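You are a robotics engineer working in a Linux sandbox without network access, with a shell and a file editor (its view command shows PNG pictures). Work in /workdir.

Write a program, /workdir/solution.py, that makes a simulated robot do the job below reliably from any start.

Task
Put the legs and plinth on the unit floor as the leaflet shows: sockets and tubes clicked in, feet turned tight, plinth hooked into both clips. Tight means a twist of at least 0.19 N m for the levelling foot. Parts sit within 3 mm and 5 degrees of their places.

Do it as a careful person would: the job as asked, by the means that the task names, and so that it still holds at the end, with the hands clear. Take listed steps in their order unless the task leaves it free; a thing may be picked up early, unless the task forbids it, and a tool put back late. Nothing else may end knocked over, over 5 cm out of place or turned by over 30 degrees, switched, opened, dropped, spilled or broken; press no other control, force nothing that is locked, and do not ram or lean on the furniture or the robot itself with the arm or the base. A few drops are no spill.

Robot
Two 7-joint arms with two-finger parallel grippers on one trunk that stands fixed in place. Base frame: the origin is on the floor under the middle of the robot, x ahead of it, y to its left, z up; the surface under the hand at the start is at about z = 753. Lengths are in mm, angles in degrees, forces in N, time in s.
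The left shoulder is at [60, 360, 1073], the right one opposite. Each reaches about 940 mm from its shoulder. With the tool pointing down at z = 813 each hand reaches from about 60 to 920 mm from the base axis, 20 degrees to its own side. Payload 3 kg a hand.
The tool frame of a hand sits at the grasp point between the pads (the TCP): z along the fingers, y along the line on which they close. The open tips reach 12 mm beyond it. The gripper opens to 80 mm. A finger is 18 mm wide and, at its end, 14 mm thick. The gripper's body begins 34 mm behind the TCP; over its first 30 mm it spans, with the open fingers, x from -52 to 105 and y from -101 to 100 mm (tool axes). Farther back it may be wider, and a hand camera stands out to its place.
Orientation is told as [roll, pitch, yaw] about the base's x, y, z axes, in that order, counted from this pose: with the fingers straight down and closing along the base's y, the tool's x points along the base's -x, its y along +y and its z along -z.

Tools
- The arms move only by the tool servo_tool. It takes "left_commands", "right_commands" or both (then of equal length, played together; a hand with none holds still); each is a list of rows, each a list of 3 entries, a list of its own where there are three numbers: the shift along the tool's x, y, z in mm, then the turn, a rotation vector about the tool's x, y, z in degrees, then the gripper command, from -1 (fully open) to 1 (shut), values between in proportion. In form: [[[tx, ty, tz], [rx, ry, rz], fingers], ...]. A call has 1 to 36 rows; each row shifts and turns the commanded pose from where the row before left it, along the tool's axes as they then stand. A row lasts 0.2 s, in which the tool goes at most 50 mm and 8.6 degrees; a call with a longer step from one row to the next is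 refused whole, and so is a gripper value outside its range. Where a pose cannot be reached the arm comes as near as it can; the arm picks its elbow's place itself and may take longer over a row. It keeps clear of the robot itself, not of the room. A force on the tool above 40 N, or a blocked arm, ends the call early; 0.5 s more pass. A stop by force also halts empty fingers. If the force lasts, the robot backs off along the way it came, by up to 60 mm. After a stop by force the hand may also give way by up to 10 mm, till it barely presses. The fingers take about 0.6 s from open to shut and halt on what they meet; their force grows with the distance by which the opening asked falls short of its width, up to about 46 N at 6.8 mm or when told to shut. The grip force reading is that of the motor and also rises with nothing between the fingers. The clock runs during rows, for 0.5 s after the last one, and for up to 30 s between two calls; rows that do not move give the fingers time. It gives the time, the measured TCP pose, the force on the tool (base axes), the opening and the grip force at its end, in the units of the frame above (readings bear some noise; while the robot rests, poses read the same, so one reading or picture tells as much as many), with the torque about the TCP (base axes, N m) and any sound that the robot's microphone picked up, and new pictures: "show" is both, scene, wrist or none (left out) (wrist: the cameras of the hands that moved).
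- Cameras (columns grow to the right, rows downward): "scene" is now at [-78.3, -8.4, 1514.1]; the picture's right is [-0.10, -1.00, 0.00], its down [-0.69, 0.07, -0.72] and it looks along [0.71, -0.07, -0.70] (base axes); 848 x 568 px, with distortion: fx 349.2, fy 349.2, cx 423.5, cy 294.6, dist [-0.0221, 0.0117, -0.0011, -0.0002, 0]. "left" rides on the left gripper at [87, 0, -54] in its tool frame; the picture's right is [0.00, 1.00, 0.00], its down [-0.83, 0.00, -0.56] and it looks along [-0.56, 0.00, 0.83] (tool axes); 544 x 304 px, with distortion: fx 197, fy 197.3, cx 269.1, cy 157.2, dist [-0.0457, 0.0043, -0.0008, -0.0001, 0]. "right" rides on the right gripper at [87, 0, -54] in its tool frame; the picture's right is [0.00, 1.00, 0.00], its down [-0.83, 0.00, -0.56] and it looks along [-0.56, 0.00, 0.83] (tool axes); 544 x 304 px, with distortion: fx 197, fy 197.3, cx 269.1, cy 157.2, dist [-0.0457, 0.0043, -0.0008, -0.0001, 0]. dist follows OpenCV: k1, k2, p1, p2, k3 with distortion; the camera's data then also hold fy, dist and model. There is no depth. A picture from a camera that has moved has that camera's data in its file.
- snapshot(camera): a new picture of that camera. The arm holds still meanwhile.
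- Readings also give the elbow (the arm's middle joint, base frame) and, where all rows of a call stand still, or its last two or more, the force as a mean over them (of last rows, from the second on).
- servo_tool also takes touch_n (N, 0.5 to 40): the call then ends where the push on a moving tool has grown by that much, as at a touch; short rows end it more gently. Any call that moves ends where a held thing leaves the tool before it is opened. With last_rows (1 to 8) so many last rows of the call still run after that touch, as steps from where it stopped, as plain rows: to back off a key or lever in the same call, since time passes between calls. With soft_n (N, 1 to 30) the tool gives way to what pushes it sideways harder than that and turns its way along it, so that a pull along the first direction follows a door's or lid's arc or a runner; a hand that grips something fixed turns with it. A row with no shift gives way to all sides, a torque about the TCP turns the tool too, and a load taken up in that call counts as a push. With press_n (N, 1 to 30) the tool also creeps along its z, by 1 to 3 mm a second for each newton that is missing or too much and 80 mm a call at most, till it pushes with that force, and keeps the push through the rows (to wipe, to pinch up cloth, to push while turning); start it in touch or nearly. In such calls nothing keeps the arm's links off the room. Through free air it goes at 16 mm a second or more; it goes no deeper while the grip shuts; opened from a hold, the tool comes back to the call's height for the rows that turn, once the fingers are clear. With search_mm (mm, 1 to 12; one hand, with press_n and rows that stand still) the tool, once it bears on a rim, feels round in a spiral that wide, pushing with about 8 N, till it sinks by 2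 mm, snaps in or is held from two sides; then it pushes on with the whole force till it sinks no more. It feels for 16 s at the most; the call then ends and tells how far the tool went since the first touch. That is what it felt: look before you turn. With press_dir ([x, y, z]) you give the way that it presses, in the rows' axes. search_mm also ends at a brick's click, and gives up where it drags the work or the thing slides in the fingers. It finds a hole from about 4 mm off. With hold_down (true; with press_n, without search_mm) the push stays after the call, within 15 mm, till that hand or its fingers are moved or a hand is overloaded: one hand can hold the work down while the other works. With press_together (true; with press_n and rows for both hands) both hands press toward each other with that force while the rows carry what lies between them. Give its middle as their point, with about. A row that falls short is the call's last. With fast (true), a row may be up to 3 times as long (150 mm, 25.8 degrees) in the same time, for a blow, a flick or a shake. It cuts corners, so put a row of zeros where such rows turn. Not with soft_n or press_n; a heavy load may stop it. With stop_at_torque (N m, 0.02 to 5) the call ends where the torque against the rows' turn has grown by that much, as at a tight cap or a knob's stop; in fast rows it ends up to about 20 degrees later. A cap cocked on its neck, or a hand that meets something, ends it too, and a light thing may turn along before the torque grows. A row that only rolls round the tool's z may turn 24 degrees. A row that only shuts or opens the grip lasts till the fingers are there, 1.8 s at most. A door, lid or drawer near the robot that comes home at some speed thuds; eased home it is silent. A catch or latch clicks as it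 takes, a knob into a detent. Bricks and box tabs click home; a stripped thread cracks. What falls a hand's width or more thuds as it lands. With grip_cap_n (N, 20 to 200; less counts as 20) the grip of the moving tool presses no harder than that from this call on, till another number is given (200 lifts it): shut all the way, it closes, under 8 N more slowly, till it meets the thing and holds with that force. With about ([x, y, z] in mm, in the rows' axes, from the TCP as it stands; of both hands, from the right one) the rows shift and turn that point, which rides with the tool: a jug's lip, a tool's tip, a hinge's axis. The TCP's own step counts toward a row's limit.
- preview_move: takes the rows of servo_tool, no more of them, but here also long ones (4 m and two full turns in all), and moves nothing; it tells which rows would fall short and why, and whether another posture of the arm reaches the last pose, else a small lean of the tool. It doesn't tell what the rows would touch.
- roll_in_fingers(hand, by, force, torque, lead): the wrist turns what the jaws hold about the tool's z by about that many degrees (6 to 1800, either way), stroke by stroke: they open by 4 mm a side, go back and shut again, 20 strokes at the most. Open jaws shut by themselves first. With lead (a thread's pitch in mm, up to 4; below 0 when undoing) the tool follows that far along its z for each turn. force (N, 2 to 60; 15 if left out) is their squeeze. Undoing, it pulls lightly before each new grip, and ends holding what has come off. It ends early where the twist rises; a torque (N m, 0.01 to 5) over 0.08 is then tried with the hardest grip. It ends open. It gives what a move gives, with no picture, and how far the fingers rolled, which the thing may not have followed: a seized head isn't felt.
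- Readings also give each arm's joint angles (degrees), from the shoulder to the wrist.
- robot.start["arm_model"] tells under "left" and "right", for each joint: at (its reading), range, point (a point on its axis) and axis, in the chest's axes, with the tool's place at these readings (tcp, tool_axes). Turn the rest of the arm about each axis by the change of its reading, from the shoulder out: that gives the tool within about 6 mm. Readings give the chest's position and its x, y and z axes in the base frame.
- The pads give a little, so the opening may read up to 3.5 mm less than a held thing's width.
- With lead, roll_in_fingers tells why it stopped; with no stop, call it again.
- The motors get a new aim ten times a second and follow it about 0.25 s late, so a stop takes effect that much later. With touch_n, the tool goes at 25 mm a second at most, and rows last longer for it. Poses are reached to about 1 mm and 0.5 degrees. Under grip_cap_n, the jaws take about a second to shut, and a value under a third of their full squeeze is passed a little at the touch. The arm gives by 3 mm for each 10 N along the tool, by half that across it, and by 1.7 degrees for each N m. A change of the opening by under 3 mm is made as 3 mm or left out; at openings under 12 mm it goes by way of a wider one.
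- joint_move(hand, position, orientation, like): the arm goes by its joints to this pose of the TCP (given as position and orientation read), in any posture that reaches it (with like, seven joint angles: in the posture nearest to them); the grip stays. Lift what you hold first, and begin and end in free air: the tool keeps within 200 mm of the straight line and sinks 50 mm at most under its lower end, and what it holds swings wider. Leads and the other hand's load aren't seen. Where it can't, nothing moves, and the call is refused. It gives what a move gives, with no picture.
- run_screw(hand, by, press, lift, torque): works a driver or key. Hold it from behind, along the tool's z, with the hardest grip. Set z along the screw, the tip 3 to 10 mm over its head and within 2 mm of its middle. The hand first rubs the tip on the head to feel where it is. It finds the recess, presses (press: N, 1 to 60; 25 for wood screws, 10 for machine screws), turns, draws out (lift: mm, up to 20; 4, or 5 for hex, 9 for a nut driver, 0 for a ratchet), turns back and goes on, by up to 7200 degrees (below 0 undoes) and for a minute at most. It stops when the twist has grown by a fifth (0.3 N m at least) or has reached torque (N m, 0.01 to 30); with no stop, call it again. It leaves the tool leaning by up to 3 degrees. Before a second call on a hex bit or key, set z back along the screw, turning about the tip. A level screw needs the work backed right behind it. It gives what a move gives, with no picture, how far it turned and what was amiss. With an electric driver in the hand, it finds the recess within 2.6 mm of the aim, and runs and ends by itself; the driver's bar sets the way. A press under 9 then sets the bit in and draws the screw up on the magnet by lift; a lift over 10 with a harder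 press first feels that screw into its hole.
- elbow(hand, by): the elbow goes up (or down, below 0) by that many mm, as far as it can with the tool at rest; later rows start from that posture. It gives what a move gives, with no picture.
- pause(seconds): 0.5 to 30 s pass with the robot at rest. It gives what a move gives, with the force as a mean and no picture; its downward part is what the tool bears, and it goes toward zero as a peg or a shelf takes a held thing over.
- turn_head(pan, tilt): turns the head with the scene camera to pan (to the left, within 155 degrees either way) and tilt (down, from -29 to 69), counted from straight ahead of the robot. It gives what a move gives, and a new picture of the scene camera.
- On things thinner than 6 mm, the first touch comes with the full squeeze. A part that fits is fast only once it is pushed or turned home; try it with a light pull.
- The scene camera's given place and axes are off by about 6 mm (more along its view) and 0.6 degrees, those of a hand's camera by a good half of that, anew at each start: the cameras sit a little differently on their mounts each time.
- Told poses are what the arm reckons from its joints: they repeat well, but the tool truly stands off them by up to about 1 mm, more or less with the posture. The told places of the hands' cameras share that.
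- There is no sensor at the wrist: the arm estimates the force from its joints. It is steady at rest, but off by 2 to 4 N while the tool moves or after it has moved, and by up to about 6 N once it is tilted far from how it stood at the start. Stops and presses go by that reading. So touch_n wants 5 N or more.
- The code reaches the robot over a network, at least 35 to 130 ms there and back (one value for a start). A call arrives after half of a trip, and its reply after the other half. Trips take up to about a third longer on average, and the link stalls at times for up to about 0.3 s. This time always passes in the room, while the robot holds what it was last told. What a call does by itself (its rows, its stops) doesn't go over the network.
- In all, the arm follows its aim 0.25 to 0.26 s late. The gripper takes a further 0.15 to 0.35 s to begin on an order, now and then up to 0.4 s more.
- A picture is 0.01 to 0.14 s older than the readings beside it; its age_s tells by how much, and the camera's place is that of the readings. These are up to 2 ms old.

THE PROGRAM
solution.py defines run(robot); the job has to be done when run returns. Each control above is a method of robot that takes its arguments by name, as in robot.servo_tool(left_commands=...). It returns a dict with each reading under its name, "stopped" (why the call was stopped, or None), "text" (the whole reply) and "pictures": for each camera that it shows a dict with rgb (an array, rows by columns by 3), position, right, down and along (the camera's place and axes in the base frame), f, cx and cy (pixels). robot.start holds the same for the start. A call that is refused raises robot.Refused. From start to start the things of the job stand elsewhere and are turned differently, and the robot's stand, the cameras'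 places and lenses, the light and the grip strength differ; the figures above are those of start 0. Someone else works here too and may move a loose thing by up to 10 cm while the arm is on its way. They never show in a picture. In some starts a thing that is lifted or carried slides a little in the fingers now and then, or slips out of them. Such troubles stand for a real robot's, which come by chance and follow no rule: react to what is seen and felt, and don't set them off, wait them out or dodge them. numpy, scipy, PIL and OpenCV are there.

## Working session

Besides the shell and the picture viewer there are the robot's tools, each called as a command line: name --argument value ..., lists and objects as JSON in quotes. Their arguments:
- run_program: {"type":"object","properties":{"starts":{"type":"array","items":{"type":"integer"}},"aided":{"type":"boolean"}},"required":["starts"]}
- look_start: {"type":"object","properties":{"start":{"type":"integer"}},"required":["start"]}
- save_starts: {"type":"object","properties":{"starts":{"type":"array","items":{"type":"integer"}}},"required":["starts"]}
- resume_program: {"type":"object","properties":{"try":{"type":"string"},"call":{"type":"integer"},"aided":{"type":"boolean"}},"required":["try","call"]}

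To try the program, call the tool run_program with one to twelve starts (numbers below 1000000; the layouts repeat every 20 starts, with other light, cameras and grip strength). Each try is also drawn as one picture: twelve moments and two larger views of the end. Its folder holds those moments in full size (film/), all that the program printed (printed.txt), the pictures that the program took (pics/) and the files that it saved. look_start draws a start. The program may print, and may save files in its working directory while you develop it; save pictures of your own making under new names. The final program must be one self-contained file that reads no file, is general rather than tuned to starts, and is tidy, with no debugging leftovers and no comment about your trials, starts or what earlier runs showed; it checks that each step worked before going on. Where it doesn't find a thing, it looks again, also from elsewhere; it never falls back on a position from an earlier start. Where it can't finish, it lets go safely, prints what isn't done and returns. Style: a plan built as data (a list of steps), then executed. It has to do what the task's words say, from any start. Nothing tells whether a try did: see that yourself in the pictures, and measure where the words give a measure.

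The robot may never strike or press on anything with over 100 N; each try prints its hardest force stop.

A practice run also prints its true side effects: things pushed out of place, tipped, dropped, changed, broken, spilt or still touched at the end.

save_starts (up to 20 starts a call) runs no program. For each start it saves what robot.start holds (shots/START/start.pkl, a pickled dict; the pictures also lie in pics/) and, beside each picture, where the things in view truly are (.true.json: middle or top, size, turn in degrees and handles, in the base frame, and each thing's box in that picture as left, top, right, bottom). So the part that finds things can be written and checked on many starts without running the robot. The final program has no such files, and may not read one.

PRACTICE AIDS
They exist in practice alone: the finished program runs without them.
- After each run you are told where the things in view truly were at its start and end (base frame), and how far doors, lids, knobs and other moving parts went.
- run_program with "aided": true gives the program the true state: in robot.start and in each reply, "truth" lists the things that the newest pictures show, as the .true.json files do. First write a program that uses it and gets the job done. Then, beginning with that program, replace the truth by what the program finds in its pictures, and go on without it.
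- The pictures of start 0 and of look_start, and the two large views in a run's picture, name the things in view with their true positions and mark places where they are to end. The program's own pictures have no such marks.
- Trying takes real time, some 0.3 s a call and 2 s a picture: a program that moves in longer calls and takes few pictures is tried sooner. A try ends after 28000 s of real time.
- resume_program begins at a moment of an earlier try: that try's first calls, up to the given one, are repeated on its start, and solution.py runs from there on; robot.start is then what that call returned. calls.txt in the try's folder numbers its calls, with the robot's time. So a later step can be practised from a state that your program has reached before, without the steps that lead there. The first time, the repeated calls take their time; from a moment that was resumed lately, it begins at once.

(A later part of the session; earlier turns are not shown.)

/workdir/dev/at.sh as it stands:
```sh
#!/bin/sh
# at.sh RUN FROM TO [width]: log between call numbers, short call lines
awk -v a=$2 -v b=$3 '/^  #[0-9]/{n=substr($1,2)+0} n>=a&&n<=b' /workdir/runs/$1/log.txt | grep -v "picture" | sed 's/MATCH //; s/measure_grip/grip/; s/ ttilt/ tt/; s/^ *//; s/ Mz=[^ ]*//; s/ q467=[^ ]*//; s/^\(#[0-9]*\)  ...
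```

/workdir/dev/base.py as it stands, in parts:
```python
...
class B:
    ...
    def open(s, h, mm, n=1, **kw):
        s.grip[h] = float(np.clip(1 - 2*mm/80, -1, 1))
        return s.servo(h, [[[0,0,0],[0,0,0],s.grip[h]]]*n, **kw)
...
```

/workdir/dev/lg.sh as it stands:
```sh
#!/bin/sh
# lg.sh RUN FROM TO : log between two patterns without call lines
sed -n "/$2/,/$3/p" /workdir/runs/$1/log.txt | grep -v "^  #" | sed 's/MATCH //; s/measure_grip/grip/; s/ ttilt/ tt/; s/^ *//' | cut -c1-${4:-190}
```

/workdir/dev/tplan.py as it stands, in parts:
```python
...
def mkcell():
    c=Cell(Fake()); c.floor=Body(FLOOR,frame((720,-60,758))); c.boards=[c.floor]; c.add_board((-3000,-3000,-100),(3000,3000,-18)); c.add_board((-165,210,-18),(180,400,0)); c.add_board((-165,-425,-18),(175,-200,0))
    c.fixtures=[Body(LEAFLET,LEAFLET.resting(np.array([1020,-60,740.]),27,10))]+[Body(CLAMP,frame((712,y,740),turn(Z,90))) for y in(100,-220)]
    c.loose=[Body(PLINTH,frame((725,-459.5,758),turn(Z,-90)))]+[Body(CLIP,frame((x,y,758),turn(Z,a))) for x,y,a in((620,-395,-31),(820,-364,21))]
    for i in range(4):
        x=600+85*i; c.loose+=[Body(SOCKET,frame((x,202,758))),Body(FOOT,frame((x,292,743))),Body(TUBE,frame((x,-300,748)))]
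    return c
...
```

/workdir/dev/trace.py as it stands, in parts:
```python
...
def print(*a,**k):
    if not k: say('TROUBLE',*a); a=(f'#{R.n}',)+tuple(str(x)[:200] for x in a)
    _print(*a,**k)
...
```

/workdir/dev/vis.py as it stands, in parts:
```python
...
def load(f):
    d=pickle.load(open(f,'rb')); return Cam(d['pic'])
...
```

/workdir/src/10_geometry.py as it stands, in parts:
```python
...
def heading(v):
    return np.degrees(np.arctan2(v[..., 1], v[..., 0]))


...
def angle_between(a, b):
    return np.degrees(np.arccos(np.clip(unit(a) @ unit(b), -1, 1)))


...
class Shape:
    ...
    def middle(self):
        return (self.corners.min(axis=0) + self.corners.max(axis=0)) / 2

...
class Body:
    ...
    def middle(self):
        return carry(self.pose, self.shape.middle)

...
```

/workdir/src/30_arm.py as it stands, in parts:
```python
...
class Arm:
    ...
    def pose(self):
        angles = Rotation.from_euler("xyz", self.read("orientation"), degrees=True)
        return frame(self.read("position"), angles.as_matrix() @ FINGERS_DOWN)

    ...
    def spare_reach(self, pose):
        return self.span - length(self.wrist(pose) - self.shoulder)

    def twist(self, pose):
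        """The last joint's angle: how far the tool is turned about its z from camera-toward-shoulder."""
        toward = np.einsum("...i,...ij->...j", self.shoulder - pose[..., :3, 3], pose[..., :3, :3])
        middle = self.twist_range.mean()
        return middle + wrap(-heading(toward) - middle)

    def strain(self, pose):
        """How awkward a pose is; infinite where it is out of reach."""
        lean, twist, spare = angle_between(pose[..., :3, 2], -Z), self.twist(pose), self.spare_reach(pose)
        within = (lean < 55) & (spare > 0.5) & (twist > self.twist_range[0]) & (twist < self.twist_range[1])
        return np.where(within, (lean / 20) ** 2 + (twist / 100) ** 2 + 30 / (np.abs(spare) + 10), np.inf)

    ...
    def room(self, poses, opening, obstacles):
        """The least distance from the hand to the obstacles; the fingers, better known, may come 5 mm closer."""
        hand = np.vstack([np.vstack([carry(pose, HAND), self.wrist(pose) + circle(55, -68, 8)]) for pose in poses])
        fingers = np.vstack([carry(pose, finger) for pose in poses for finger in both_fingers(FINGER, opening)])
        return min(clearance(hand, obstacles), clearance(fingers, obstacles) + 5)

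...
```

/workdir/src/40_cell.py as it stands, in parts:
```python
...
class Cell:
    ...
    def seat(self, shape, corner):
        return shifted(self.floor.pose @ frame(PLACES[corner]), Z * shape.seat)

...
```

```bash
cd /workdir && dev/at.sh 017_start5 128 200 | grep -v "^#.* [lr][0-9]*  p.*op=[5-8]" | grep -v "PRIOR\|hole" | head -40; echo; dev/at.sh 017_start2 243 247 230| grep -v "^#.* [lr][0-9]*  p"; dev/at.sh 017_start6 263 267 230| grep -v "^#.* [lr][0-9]*  p"; echo;  dev/at.sh 017_start7 650 677 230| grep -v "^#.* [lr][0-9]*  p"
```

```text
measure socket [857.7,201.8,763.5] tilt 0 yaw -9.6 ERR [2.7,-0.2,-1.5] tt 0 q 0.77
#132 l1  p=[857.5,201.4,782.7] o=[0.1,-10.0,-9.8] F=[1.2,-2.1,1.4] op=40.7 
#133 l3  p=[857.1,201.9,817.9] o=[0.1,-10.0,-9.8] F=[0.0,-1.2,-0.9] op=40.7 
#134 l13  p=[619.1,37.9,839.8] o=[0.3,-9.9,-29.8] F=[0.3,-2.1,0.7] op=40.7 
grip socket [618.1,39.4,822.3] tilt 2 yaw -30.0 ERR [1.1,0.4,0.3] tt 0 q 0.86
grip socket [618.9,38.9,821.8] tilt 0 yaw -30.0 ERR [1.9,-0.1,-0.2] tt 0 q 0.85
#136 l4  p=[621.3,37.3,797.9] o=[0.3,-9.9,-29.8] F=[0.4,-2.3,1.6] op=40.7 
#137 l8 {P: 8} p=[620.9,37.0,791.5] o=[0.3,-9.9,-29.8] F=[-2.2,-1.0,6.7] op=40.3 
#138 l3 {P: 8,S: 7} p=[622.4,37.5,787.6] o=[-0.7,-11.2,-30.0] F=[1.8,-3.5,0.8] op=40.3 [went: [1.3,0.6,-3.8],ST it sank and bears again,or is held from two sides; the commande
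#139 l6 {P: 30} p=[622.9,36.9,783.2] o=[-0.5,-11.4,-30.2] F=[-2.9,0.0,26.0] op=40.0 [heard: snap]
#140 l5 {P: 1} p=[622.9,37.0,783.2] o=[-0.5,-11.5,-30.2] F=[4.6,-5.8,0.7] op=40.0 
measure socket [622.1,37.6,765.0] tilt 0 yaw -31.1 ERR [2.1,-0.4,-1.0] tt 1 q 0.84
STEP click in the front left socket # 143
MOVE rest [699. -59. 785.] 111 1.1s (left,socket [685.6,292.2,784.9] tilt 178 yaw -148.4 ERR [-84.4,90.2,19.9] tt 0,[0.0,0.0,2.0],pitch,145,twists,[-34,-28],spare,[73,115])
measure socket [686.0,292.5,784.9] tilt 178 yaw -148.3 ERR [-84.0,90.5,19.9] tt 0 q 0.80
TROUBLE Trying to click in the front left socket: the fingers did not get hold of the socket.
FIND [socket] 1 0.8s
socket [685.8,291.7,785.2] tilt 176 yaw 164.5 ERR [-84.2,89.7,20.2] tt 0 q 0.89 g 757
FIND [socket] 1 0.1s
socket [685.7,291.8,785.7] tilt 179 yaw -138.8 ERR [-84.3,89.8,20.7] tt 0 q 0.86 g 757
MOVE rest [707. -54. 785.] 111 1.2s (left,socket [685.7,291.8,785.7] tilt 179 yaw -138.8 ERR [-84.3,89.8,20.7] tt 0,[0.0,0.0,2.0],pitch,145,twists,[138,-93],spare,[80,54])
measure socket [684.9,293.4,785.7] tilt 179 yaw -142.3 ERR [-85.1,91.4,20.7] tt 0 q 0.16
TROUBLE Trying to click in the front left socket: the socket is no longer where it was.
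FIND [socket] 1 0.8s
socket [686.0,291.8,784.9] tilt 176 yaw 170.7 ERR [-84.0,89.8,19.9] tt 0 q 0.88 g 757
FIND [socket] 1 0.1s
socket [685.4,291.8,786.4] tilt 179 yaw 120.1 ERR [-84.6,89.8,21.4] tt 0 q 0.86 g 757
MOVE rest [699. -59. 785.] 111 1.1s (left,socket [685.4,291.8,786.4] tilt 179 yaw 120.1 ERR [-84.6,89.8,21.4] tt 0,[0.0,0.0,2.0],pitch,145,twists,[47,-28],spare,[90,115])
measure socket [685.2,291.5,786.4] tilt 179 yaw 120.6 ERR [-84.8,89.5,21.4] tt 0 q 0.75
TROUBLE Trying to click in the front left socket: the fingers did not get hold of the socket.

#243 l5 {P: 1} p=[792.5,38.8,820.4] o=[0.2,-8.0,3.6] F=[0.3,-0.9,0.3] op=39.0 
PRIOR leave clip [803.5,43.2,810.1] tilt 0 yaw 20.2 ERR [-0.5,0.2,2.1] tt 0 tyaw 20.0
measure clip [803.1,40.2,812.1] tilt 0 yaw 20.1 ERR [-0.9,-2.8,4.1] tt 0 tyaw 20.0 q 0.74
STEP slip a clip onto the front right tube # 246
MOVE None 0.6s None
TROUBLE Trying to slip a clip onto the front right tube: there is no way to take a clip to its place.
#263 l5 {P: 1} p=[790.7,37.3,813.8] o=[-0.3,-8.2,5.1] F=[5.0,-0.3,0.7] op=38.9 
PRIOR leave clip [803.7,41.2,804.2] tilt 0 yaw 20.0 ERR [0.7,-0.8,-3.8] tt 0 tyaw 19.0
measure clip [802.5,42.0,804.3] tilt 0 yaw 19.2 ERR [-0.5,-0.0,-3.7] tt 0 tyaw 19.0 q 0.78
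STEP slip a clip onto the front right tube # 266
MOVE None 0.6s None
TROUBLE Trying to slip a clip onto the front right tube: there is no way to take a clip to its place.

#652 r4 {touch_n: 7} p=[713.6,-121.1,859.1] o=[0.2,-0.1,89.9] F=[-1.7,-0.6,-2.0] op=15.7 [ST touch
MOVE rest [714. -60. 760.] 0 1.6s (right,plinth [705.1,-59.1,808.6] tilt 0 yaw -0.1 ERR [-19.9,391.9,1.6] tt 0 tyaw -90.0,[0.0,-62.0,94.0],pitch,0,twists,[-70,-70],spare,[111,111])
PRIOR take plinth [705.1,-59.1,808.6] tilt 0 yaw -0.1 ERR [-32.9,-1.1,0.6] tt 34 tyaw 0.0
measure plinth [704.1,-49.5,808.6] tilt 0 yaw 0.3 ERR [-33.9,8.5,0.6] tt 34 tyaw 0.0 q 0.16
TROUBLE Trying to hook the plinth into both clips: the plinth is no longer where it was.
FIND [plinth] 1 1.6s
plinth [737.3,-59.3,808.9] tilt 28 yaw 2.9 ERR [-0.7,-1.3,0.9] tt 34 tyaw 0.0 q 0.55 g 760
FIND [plinth] 1 0.1s
plinth [737.4,-58.0,809.4] tilt 33 yaw 0.5 ERR [-0.6,0.0,1.4] tt 34 tyaw 0.0 q 0.63 g 760
MOVE None 0.0s None
MOVE None 0.0s None
TROUBLE Trying to hook the plinth into both clips: there is no way to take a plinth to its place.
```

```bash
cd /workdir && grep -h "CAL\|MOVE.*plinth" runs/017_start[01347]/log.txt | cut -c1-230 | sed 's/ERR.*tyaw//'; sed -n '/STEP hook/,/MOVE/p' runs/017_start7/log.txt | grep preview | cut -c1-200;  dev/lg.sh 017_start5 "STEP find the parts" "STEP click" 120 | grep -v "tube\|clip"; cat > dev/t1.py <<'E'
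from tplan import *
SH={s.name:s for s in (SOCKET,TUBE,FOOT,CLIP,PLINTH,CLAMP,LEAFLET)}
for run in('017_start2','017_start6'):
    F=pickle.load(open(f'/workdir/runs/{run}/fits.pkl','rb'))[-1]; fl=pickle.load(open(f'/workdir/runs/{run}/cams.pkl','rb'))['floor']
    print(fl[:3,3])
    for n,p,g in F['things']:
        if n in('clip','plinth','clamp','leaflet'): b=Body(SH[n],p); print(n,b.middle,round(b.tilt),round(heading(p[:3,0])),g)
E
cd dev; python3 t1.py
```

```text
    CAL [720.44, -61.03, 755.96] 0.11
    MOVE fit 0.0s ('right', 'plinth [725.9, -453.2, 805.0] tilt 0 yaw -90.0  -90.0', [0.0, -62.0, 94.0], 'pitch', 30, 'twists', [-14, -83], 'spare', [277, 3])
    CAL [719.64, -59.12, 760.54] -0.12
    MOVE fit 0.0s ('right', 'plinth [725.3, -449.5, 809.5] tilt 0 yaw -89.9  -90.0', [0.0, -62.0, 94.0], 'pitch', 30, 'twists', [-14, -83], 'spare', [279, 4])
    CAL [719.24, -59.23, 757.55] 0.06
    MOVE fit 0.0s ('right', 'plinth [724.6, -451.3, 806.5] tilt 0 yaw -89.9  -90.0', [0.0, -62.0, 94.0], 'pitch', 30, 'twists', [-14, -83], 'spare', [279, 3])
    CAL [720.59, -59.07, 757.29] -0.28
    MOVE fit 0.0s ('right', 'plinth [724.4, -450.5, 806.3] tilt 0 yaw -90.1  -90.0', [0.0, -62.0, 94.0], 'pitch', 30, 'twists', [-13, -83], 'spare', [279, 3])
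    MOVE fit 0.0s ('right', 'plinth [844.9, -52.9, 855.6] tilt 4 yaw 0.4  0.0', [-2.0, -59.0, 95.0], 'pitch', 31, 'twists', [-84, -83], 'spare', [7, 5])
    CAL [719.52, -59.54, 759.59] -0.09
    MOVE rest [714. -60. 760.] 0 1.7s ('right', 'plinth [724.6, -450.6, 808.6] tilt 0 yaw -90.1  -90.0', [0.0, -62.0, 94.0], 'pitch', 0, 'twists', [-9, -70], 'spare', [197, 111])
    MOVE rest [714. -60. 760.] 0 1.6s ('right', 'plinth [705.1, -59.1, 808.6] tilt 0 yaw -0.1  -90.0', [0.0, -62.0, 94.0], 'pitch', 0, 'twists', [-70, -70], 'spare', [111, 111])
STEP find the parts # 40
FIND ['plinth'] 1 2.0s
plinth [724.7, -452.8, 805.5] tilt 0 yaw -90.1 ERR [-0.3, -1.8, -1.5] tt 0 tyaw -90.0 q 0.68 g 757
FIND ['plinth'] 0 2.0s
FIND ['socket', 'foot'] 0 1.5s
FIND ['socket', 'foot'] 8 4.4s
socket [686.2, 202.2, 763.5] tilt 0 yaw 1.4 ERR [1.2, 0.2, -1.5] tt 0 q 0.91 g 757
socket [600.5, 201.6, 763.5] tilt 0 yaw 2.4 ERR [0.5, -0.4, -1.5] tt 0 q 0.90 g 757
socket [685.6, 292.2, 784.9] tilt 178 yaw -148.4 ERR [0.6, 90.2, 19.9] tt 0 q 0.90 g 757
socket [856.6, 202.1, 763.5] tilt 0 yaw -7.8 ERR [1.6, 0.1, -1.5] tt 0 q 0.89 g 757
socket [771.4, 202.1, 763.5] tilt 0 yaw 4.9 ERR [1.4, 0.1, -1.5] tt 0 q 0.89 g 757
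foot [600.4, 292.1, 768.0] tilt 0 yaw -2.2 ERR [0.4, 0.1, -1.0] tt 0 q 0.88 g 757
foot [770.6, 292.2, 768.0] tilt 0 yaw 0.8 ERR [0.6, 0.2, -1.0] tt 0 q 0.88 g 757
foot [855.5, 292.3, 768.0] tilt 0 yaw -7.1 ERR [0.5, 0.3, -1.0] tt 0 q 0.85 g 757
FIND ['foot'] 0 0.4s
FIND ['foot'] 1 0.7s
foot [786.8, 198.6, 757.7] tilt 66 yaw 167.5 ERR [16.8, -93.4, -11.3] tt 0 q 0.78 g 739
FIND ['foot'] 1 0.1s
foot [784.9, 198.8, 752.3] tilt 51 yaw 165.6 ERR [14.9, -93.2, -16.7] tt 0 q 0.56 g 739
STEP click in the front right socket # 86
[719.31 -58.86 760.13]
leaflet [1020.41  -70.52  885.93] 28 -4 742.1286008619546
clamp [705.87  98.49 756.13] 0 89 742.1286008619546
plinth [ 724.79 -449.83  809.13] 0 -90 760.1286008619546
clip [ 647.9  -370.11  763.68] 8 3 760.1286008619546
[719.7  -61.05 754.23]
leaflet [981.85 -62.71 881.15] 29 3 736.2333025058488
clamp [705.69  96.76 750.23] 0 92 736.2333025058488
plinth [ 725.94 -453.83  803.23] 0 -90 754.2333025058488
clip [ 692.77 -382.52  754.2 ] 1 2 754.2333025058488
```

```bash
cd /workdir/dev && cat > t1.py <<'E'
from tplan import *
SH={s.name:s for s in (SOCKET,TUBE,FOOT,CLIP,PLINTH,CLAMP,LEAFLET)}
for run in('017_start7','017_start0','017_start4'):
    F=[f for f in pickle.load(open(f'/workdir/runs/{run}/fits.pkl','rb')) if f['shape']=='plinth'][0]; fl=pickle.load(open(f'/workdir/runs/{run}/cams.pkl','rb'))['floor']
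    c=mkcell(); c.floor.pose=fl; T=[Body(SH[n],p,g) for n,p,g in F['things']]; arm=c.arms[1]
    print([ (b.shape.name,b.middle.round(),round(b.tilt),round(heading(b.pose[:3,0]))) for b in T if b.shape is LEAFLET])
    for g in PLINTH.grips:
        p=c.seat(PLINTH,'front')@g.pose
        if np.isfinite(arm.strain(p)): print(g.pose[:3,3],round(angle_between(g.pose[:3,2],-Z)),round(float(arm.twist(p))),round(float(arm.spare_reach(p)),1),sorted((round(arm.room([p],28,[b]),1),b.shape.name) for b in T)[:2], 'pick',round(arm.room([F['pose']@g.pose],28,T+[Body(PLINTH,F['pose'])]),1))
E
python3 t1.py; ./at.sh 017_start4 592 636 200 | grep -v "^#.* l[0-9]*  p\|clip" | sed 's/^\(MOVE.\{20\}\).*/\1/'; python3 - <<'E'
import json,glob
for st in range(20):
    T=json.load(open(glob.glob(f'/workdir/shots/{st}/pics/*scene.true.json')[0])); T=T if isinstance(T,list) else T['things']
    print([(t['centre'][:2],t['yaw']+90) for t in T if t['name']=='leaflet'],end=' ')
E
```

```text
[('leaflet', array([982., -35., 889.]), 29, -10)]
[  0. -62.  94.] 30 97 4.2 [(-0.6, 'leaflet'), (7.2, 'foot')] pick 10.7
[  0. -62.  94.] 35 95 5.9 [(0.5, 'leaflet'), (6.7, 'foot')] pick 4.7
[  0. -62.  94.] 35 -85 5.9 [(0.5, 'leaflet'), (6.7, 'foot')] pick 7.2
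[  0. -62.  94.] 30 -83 4.2 [(-0.6, 'leaflet'), (7.2, 'foot')] pick 7.3
[('leaflet', array([990., -88., 882.]), 29, 3)]
[  0. -62.  94.] 30 97 2.7 [(7.2, 'foot'), (27.2, 'leaflet')] pick 10.7
[  0. -62.  94.] 35 95 4.3 [(6.7, 'foot'), (25.8, 'leaflet')] pick 4.7
[  0. -62.  94.] 35 -85 4.3 [(6.7, 'foot'), (25.8, 'leaflet')] pick 7.2
[  0. -62.  94.] 30 -83 2.7 [(7.2, 'foot'), (27.2, 'leaflet')] pick 7.3
[('leaflet', array([1018.,   18.,  881.]), 29, 11)]
[  0. -62.  94.] 30 97 3.5 [(7.2, 'foot'), (30.0, 'clamp')] pick 10.7
[  0. -62.  94.] 35 95 5.3 [(6.7, 'foot'), (30.0, 'clamp')] pick 4.7
[  0. -62.  94.] 35 -85 5.3 [(6.7, 'foot'), (30.0, 'clamp')] pick 7.2
[  0. -62.  94.] 30 -83 3.5 [(7.2, 'foot'), (30.0, 'clamp')] pick 7.3
#592 r22  p=[852.6,-122.5,880.3] o=[-0.5,-30.1,89.7] F=[0.1,0.4,-3.8] op=16.0 
#593 r2  p=[850.9,-121.6,877.7] o=[0.4,-30.2,89.7] F=[1.5,0.3,-3.7] op=16.0 
PRIOR grip plinth [842.2,-59.1,832.3] tilt 0 yaw -0.1 ERR [-0.8,5.9,1.3] tt 1 tyaw 0.0
grip plinth [844.8,-63.7,830.3] tilt 1 yaw -0.4 ERR [1.8,1.3,-0.7] tt 1 tyaw 0.0 q 0.67
#607 r2  p=[848.4,-118.5,871.0] o=[0.4,-31.4,89.7] F=[0.8,-0.6,-5.2] op=16.0 
#610 r8 {P: 8} p=[848.7,-118.0,863.7] o=[0.5,-31.0,89.6] F=[-0.7,0.1,4.6] op=16.0 
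#611 r3 {P: 8,S: 7} p=[850.7,-115.3,853.2] o=[-1.2,-35.1,91.4] F=[0.0,0.7,-3.7] op=16.0 [went: [1.7,2.4,-10.3],ST it sank and bears again,or is held from two sides; the commanded pose is now t]
#613 r5  p=[850.9,-114.8,898.0] o=[-1.2,-35.2,91.4] F=[0.4,-0.8,-4.1] op=16.0 
MOVE fit 0.0s (right,pli
#615 r6  p=[848.9,-118.5,877.8] o=[-0.1,-31.3,90.1] F=[0.0,-0.6,-5.0] op=16.0 
PRIOR grip plinth [843.0,-59.6,831.4] tilt 0 yaw -0.2 ERR [1.0,4.4,3.4] tt 4 tyaw 0.0
grip plinth [843.1,-62.7,827.7] tilt 4 yaw -0.3 ERR [1.1,1.3,-0.3] tt 4 tyaw 0.0 q 0.64
#628 r2  p=[849.5,-118.8,870.9] o=[-0.1,-35.1,90.0] F=[-0.4,-0.4,-3.7] op=16.0 
#630 r8 {P: 8} p=[849.6,-118.7,853.2] o=[0.0,-35.3,90.0] F=[-1.5,1.4,5.1] op=16.0 
#631 r1  p=[849.4,-118.6,852.1] o=[0.0,-35.3,90.0] F=[-0.3,-0.1,0.5] op=27.9 
#632 r2  p=[849.0,-119.3,884.8] o=[-0.1,-35.3,90.1] F=[-0.2,0.3,-0.2] op=27.9 
#633 r2  p=[849.8,-118.2,887.9] o=[0.0,-35.3,90.0] F=[0.2,-0.5,-1.0] op=27.9 
PRIOR leave plinth [843.1,-59.7,806.3] tilt 0 yaw -0.3 ERR [1.1,0.3,-0.7] tt 0 tyaw 0.0
measure plinth [841.6,-61.1,805.5] tilt 0 yaw -0.4 ERR [-0.4,-1.1,-1.5] tt 0 tyaw 0.0 q 0.51
STEP take the hands clear # 634
#635 r28  p=[419.8,-598.8,1025.4] o=[-0.1,-0.1,-33.8] F=[-0.2,0.6,-1.2] op=27.9 
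#636 r2  p=[419.9,-599.6,1023.0] o=[-0.1,-0.1,-33.7] F=[-0.7,-0.1,-0.6] op=27.9 
[] [] [] [] [] [] [] [] [([1039.0, -74.0], 7.0)] [] [] [] [] [] [] [] [] [] [] [] 
```

```bash
cd /workdir && for s in 0 1 3 4; do dev/lg.sh 017_start$s "STEP hook" "PRIOR leave" 130 | grep -v "MOVE\|STEP\|PRIOR hook\|PRIOR take\|PRIOR leave" | head -5 | sed 's/tilt \([0-9]*\) yaw/t\1 y/; s/, /,/g'; done; dev/at.sh 017_start1 104 137 200 | grep -v "^#.* [lr][0-9]*  p.*op=[5-8]" | grep -v "hole\|PRIOR take" | sed 's/^\(MOVE.\{20\}\).*\(\[[-0-9.,]*\],pitch.*\)/\1 \2/' | head -24
```

```text
measure plinth [731.8,-452.7,805.0] t0 y -90.1 ERR [6.8,-1.7,-2.0] tt 0 tyaw -90.0 q 0.64
PRIOR grip plinth [842.4,-61.8,831.7] t0 y 0.1 ERR [0.4,6.2,-1.3] tt 1 tyaw 0.0
grip plinth [841.9,-68.5,832.5] t1 y 0.6 ERR [-0.1,-0.5,-0.5] tt 1 tyaw 0.0 q 0.63
measure clip [805.1,37.6,806.0] t0 y -0.0 ERR [0.1,-0.4,-3.0] tt 1 tyaw 0.0 q 0.73
measure clip [806.7,-157.8,806.0] t0 y 0.4 ERR [1.7,-0.8,-3.0] tt 1 tyaw 1.0 q 0.61
measure plinth [728.4,-450.9,809.5] t0 y -90.0 ERR [3.4,0.1,2.5] tt 0 tyaw -90.0 q 0.44
PRIOR grip plinth [842.5,-59.8,835.9] t0 y -0.2 ERR [-0.5,3.2,2.9] tt 0 tyaw 0.0
grip plinth [843.4,-63.6,835.3] t0 y -0.3 ERR [0.4,-0.6,2.3] tt 0 tyaw 0.0 q 0.67
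measure clip [805.9,38.9,810.5] t0 y 1.3 ERR [-0.1,-0.1,1.5] tt 1 tyaw 2.0 q 0.68
measure clip [805.5,-158.0,810.5] t0 y 1.1 ERR [-0.5,-1.0,1.5] tt 1 tyaw 0.0 q 0.54
measure plinth [721.2,-452.0,806.5] t0 y -89.8 ERR [-3.8,-1.0,-0.5] tt 0 tyaw -90.0 q 0.55
PRIOR grip plinth [841.8,-59.2,832.4] t0 y 0.3 ERR [0.8,-4.2,0.4] tt 0 tyaw 0.0
grip plinth [841.7,-53.8,832.8] t0 y 0.5 ERR [0.7,1.2,0.8] tt 0 tyaw 0.0 q 0.70
measure clip [804.9,40.4,807.5] t0 y 2.2 ERR [-0.1,1.4,-0.5] tt 1 tyaw 2.0 q 0.73
measure clip [806.6,-156.5,807.5] t0 y 0.2 ERR [0.6,0.5,-1.5] tt 1 tyaw 1.0 q 0.57
measure plinth [728.4,-450.4,806.3] t0 y -90.2 ERR [3.4,0.6,-0.7] tt 0 tyaw -90.0 q 0.42
PRIOR grip plinth [842.2,-59.1,832.3] t0 y -0.1 ERR [-0.8,5.9,1.3] tt 1 tyaw 0.0
grip plinth [844.8,-63.7,830.3] t1 y -0.4 ERR [1.8,1.3,-0.7] tt 1 tyaw 0.0 q 0.67
measure clip [807.6,39.8,807.3] t0 y -1.3 ERR [0.6,1.8,-1.7] tt 2 tyaw 0.0 q 0.63
measure clip [807.0,-158.4,807.3] t0 y 0.9 ERR [1.0,-0.4,-1.7] tt 2 tyaw 0.0 q 0.59
#104 l10  p=[620.0,38.7,840.5] o=[-0.4,0.0,-30.2] F=[1.6,0.8,0.3] op=40.8 
PRIOR grip socket [619.8,38.7,823.0] tilt 0 yaw -30.2 ERR [-21.2,26.7,46.0] tt 1
grip socket [618.5,38.2,812.1] tilt 0 yaw -30.3 ERR [-22.5,26.2,35.1] tt 1 q 0.84
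grip socket [618.6,38.2,812.0] tilt 0 yaw -30.3 ERR [-22.4,26.2,35.0] tt 1 q 0.84
#106 l3  p=[620.3,40.2,834.8] o=[-0.1,0.2,-30.1] F=[0.5,1.4,0.8] op=0.0 [ST the held thing left the tool; the commanded pose is now the measured one]
TROUBLE Trying to click in the back left socket: the socket slipped out of the left hand.
#107 l1  p=[620.1,39.8,835.3] o=[-0.1,0.1,-30.2] F=[-0.1,1.7,0.1] op=16.0 
#108 l5  p=[619.9,40.4,879.8] o=[-0.1,0.1,-30.2] F=[1.1,1.1,0.6] op=16.0 
#111 l15  p=[591.9,93.8,974.4] o=[9.4,-3.4,-100.0] F=[0.8,0.3,-0.1] op=16.0 
#114 l13  p=[555.6,76.1,971.1] o=[0.1,-9.9,-29.7] F=[0.9,0.2,0.5] op=16.0 
#117 l13  p=[559.2,36.6,974.3] o=[-9.3,-3.4,40.6] F=[0.0,2.2,0.4] op=16.0 
FIND [socket] 1 1.3s
socket [653.1,2.1,780.8] tilt 29 yaw 155.8 ERR [0.1,-0.9,3.8] tt 0 q 0.84 g 761
#120 l7  p=[644.0,17.9,898.7] o=[-8.5,-4.9,29.3] F=[0.1,1.6,-0.1] op=16.0 
#123 l19  p=[635.2,3.7,898.3] o=[8.7,-4.7,-91.5] F=[1.0,1.4,0.0] op=16.0 
FIND [socket] 1 0.1s
socket [651.1,2.8,780.8] tilt 29 yaw 160.4 ERR [-1.9,-0.2,3.8] tt 0 q 0.78 g 761
MOVE fit 0.0s (left,sock [0.0,0.0,25.0],pitch,10,twists,[-14,0],spare,[176,121])
measure socket [650.7,1.8,780.8] tilt 29 yaw 161.9 ERR [-2.3,-1.2,3.8] tt 0 q 0.49
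#130 l1  p=[642.3,4.9,795.7] o=[0.0,-18.9,-18.2] F=[1.8,2.2,0.4] op=39.8 
#131 l3  p=[642.2,5.3,831.8] o=[0.0,-18.9,-18.1] F=[0.9,0.8,-0.5] op=39.8 
#132 l7  p=[619.2,40.3,840.4] o=[0.0,10.2,-29.9] F=[0.2,-0.3,-0.7] op=39.8 
PRIOR grip socket [619.7,40.0,823.0] tilt 0 yaw 150.1 ERR [0.7,0.0,4.0] tt 29
grip socket [617.4,40.1,820.6] tilt 14 yaw 150.7 ERR [-1.6,0.1,1.6] tt 29 q 0.37
```

```bash
cd /workdir && for s in 0 1 3 4 6 7; do grep -A3 "TROUBLE.*\(slipped\|no longer\)" runs/017_start$s/log.txt | grep -q . ; awk '/TROUBLE.*(slipped|no longer)/{t=$0; f=1} f&&/^        [a-z]+ \[/{print FILENAME,substr(t,index(t,": ")+6,22),$0; f=0}' runs/017_start$s/log.txt | sed 's/runs.017_//; s/.log.txt//; s/  */ /g' | cut -c1-150; done; dev/at.sh 017_start7 296 312 200 | grep -v "^#.* [lr][0-9]*  p" | cut -c1-150
```

```text
start0 socket slipped out of socket [682.0, 177.6, 776.2] tilt 29 yaw -64.0 ERR [-0.0, -0.4, -1.8] ttilt 29 q 0.85 g 756
start1 socket slipped out of socket [653.1, 2.1, 780.8] tilt 29 yaw 155.8 ERR [0.1, -0.9, 3.8] ttilt 0 q 0.84 g 761
start1 socket slipped out of socket [653.9, 31.8, 780.8] tilt 29 yaw 28.2 ERR [0.9, -0.2, 2.8] ttilt 29 q 0.89 g 761
start1 tube slipped out of th tube [684.3, -298.5, 787.5] tilt 0 yaw -5.8 ERR [-0.7, 1.5, 2.5] ttilt 0 q 0.75 g 761
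start3 socket slipped out of socket [708.8, -10.5, 777.8] tilt 29 yaw -142.5 ERR [-3.2, -1.5, 0.8] ttilt 0 q 0.82 g 758
start3 tube slipped out of th tube [599.2, -299.8, 784.5] tilt 0 yaw -8.3 ERR [-1.8, 0.2, -0.5] ttilt 0 q 0.80 g 758
start3 clip is no longer wher clip [706.5, -66.5, 765.5] tilt 0 yaw -15.3 ERR [-1.5, 0.5, -0.5] ttilt 0 tyaw -16.0 q 0.88 g 758
start4 tube is no longer wher tube [853.4, -299.6, 784.3] tilt 0 yaw 2.1 ERR [-1.6, 0.4, -0.7] ttilt 0 q 0.79 g 757
start6 socket slipped out of socket [598.8, 202.6, 761.2] tilt 0 yaw -1.6 ERR [-1.2, -0.4, -3.8] ttilt 0 q 0.90 g 754
start7 clip is no longer wher clip [716.5, -392.2, 767.6] tilt 0 yaw -30.1 ERR [-0.5, 0.8, 1.6] ttilt 0 tyaw -30.0 q 0.76 g 760
start7 clip slipped out of th clip [690.9, -342.6, 767.6] tilt 0 yaw -4.3 ERR [-1.1, 1.4, 1.6] ttilt 0 tyaw -5.0 q 0.70 g 760
start7 plinth is no longer wh plinth [737.3, -59.3, 808.9] tilt 28 yaw 2.9 ERR [-0.7, -1.3, 0.9] ttilt 34 tyaw 0.0 q 0.55 g 760
PRIOR take clip [691.0,-342.6,767.6] tilt 0 yaw -4.9 ERR [-1.0,1.4,1.6] tt 0 tyaw -5.0
measure clip [691.5,-342.4,767.6] tilt 0 yaw -4.8 ERR [-0.5,1.6,1.6] tt 0 tyaw -5.0 q 0.73
PRIOR grip clip [803.0,-153.8,863.5] tilt 0 yaw 19.6 ERR [-1.0,0.2,1.5] tt 1 tyaw 15.0
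grip clip [806.9,-149.2,859.5] tilt 3 yaw 16.7 ERR [2.9,4.8,-2.5] tt 1 tyaw 15.0 q 0.74
grip clip [805.7,-150.6,860.6] tilt 0 yaw 17.7 ERR [1.7,3.4,-1.4] tt 1 tyaw 15.0 q 0.68
PRIOR offer tube [791.4,-157.6,802.6] tilt 0 yaw 1.3 ERR [-0.6,0.4,1.6] tt 0
measure tube [791.9,-157.2,802.6] tilt 0 yaw 1.3 ERR [-0.1,0.8,1.6] tt 0 q 0.71
#303 r8 {P: 8} p=[790.7,-159.9,853.5] o=[0.0,-0.3,51.9] F=[-0.9,1.4,6.1] op=39.9 
#304 r12 {P: 8} p=[790.7,-159.9,853.4] o=[0.0,-0.4,52.0] F=[-1.1,1.6,7.7] op=39.9 
#305 r12 {P: 20} p=[790.7,-159.7,848.5] o=[-0.1,-0.2,51.9] F=[-6.3,0.5,18.9] op=39.9 
TROUBLE Trying to slip a clip onto the front right tube: the clip did not slide down to the collar.
#306 r5 {P: 1} p=[790.5,-159.7,848.4] o=[0.0,-0.1,51.9] F=[2.2,3.1,0.8] op=39.9 
MOVE fit 0.0s (right,clip [804.0,-152.1,880.7] tilt 0 yaw 20.0 ERR [0.0,1.9,18.7] tt 1 tyaw 15.0,[-3.0,-2.0,20.0],pitch,0,twists,[-37,-37],spare,[50,5
PRIOR grip clip [802.7,-153.6,863.1] tilt 0 yaw 20.0 ERR [1.7,3.4,-3.9] tt 12 tyaw 16.0
grip clip [801.8,-155.4,867.4] tilt 13 yaw 14.2 ERR [0.8,1.6,0.4] tt 12 tyaw 16.0 q 0.65
PRIOR offer tube [791.4,-157.6,802.6] tilt 0 yaw 1.3 ERR [-0.6,0.4,1.6] tt 0
measure tube [791.4,-157.5,802.6] tilt 0 yaw 1.3 ERR [-0.6,0.5,1.6] tt 0 q 0.73
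```

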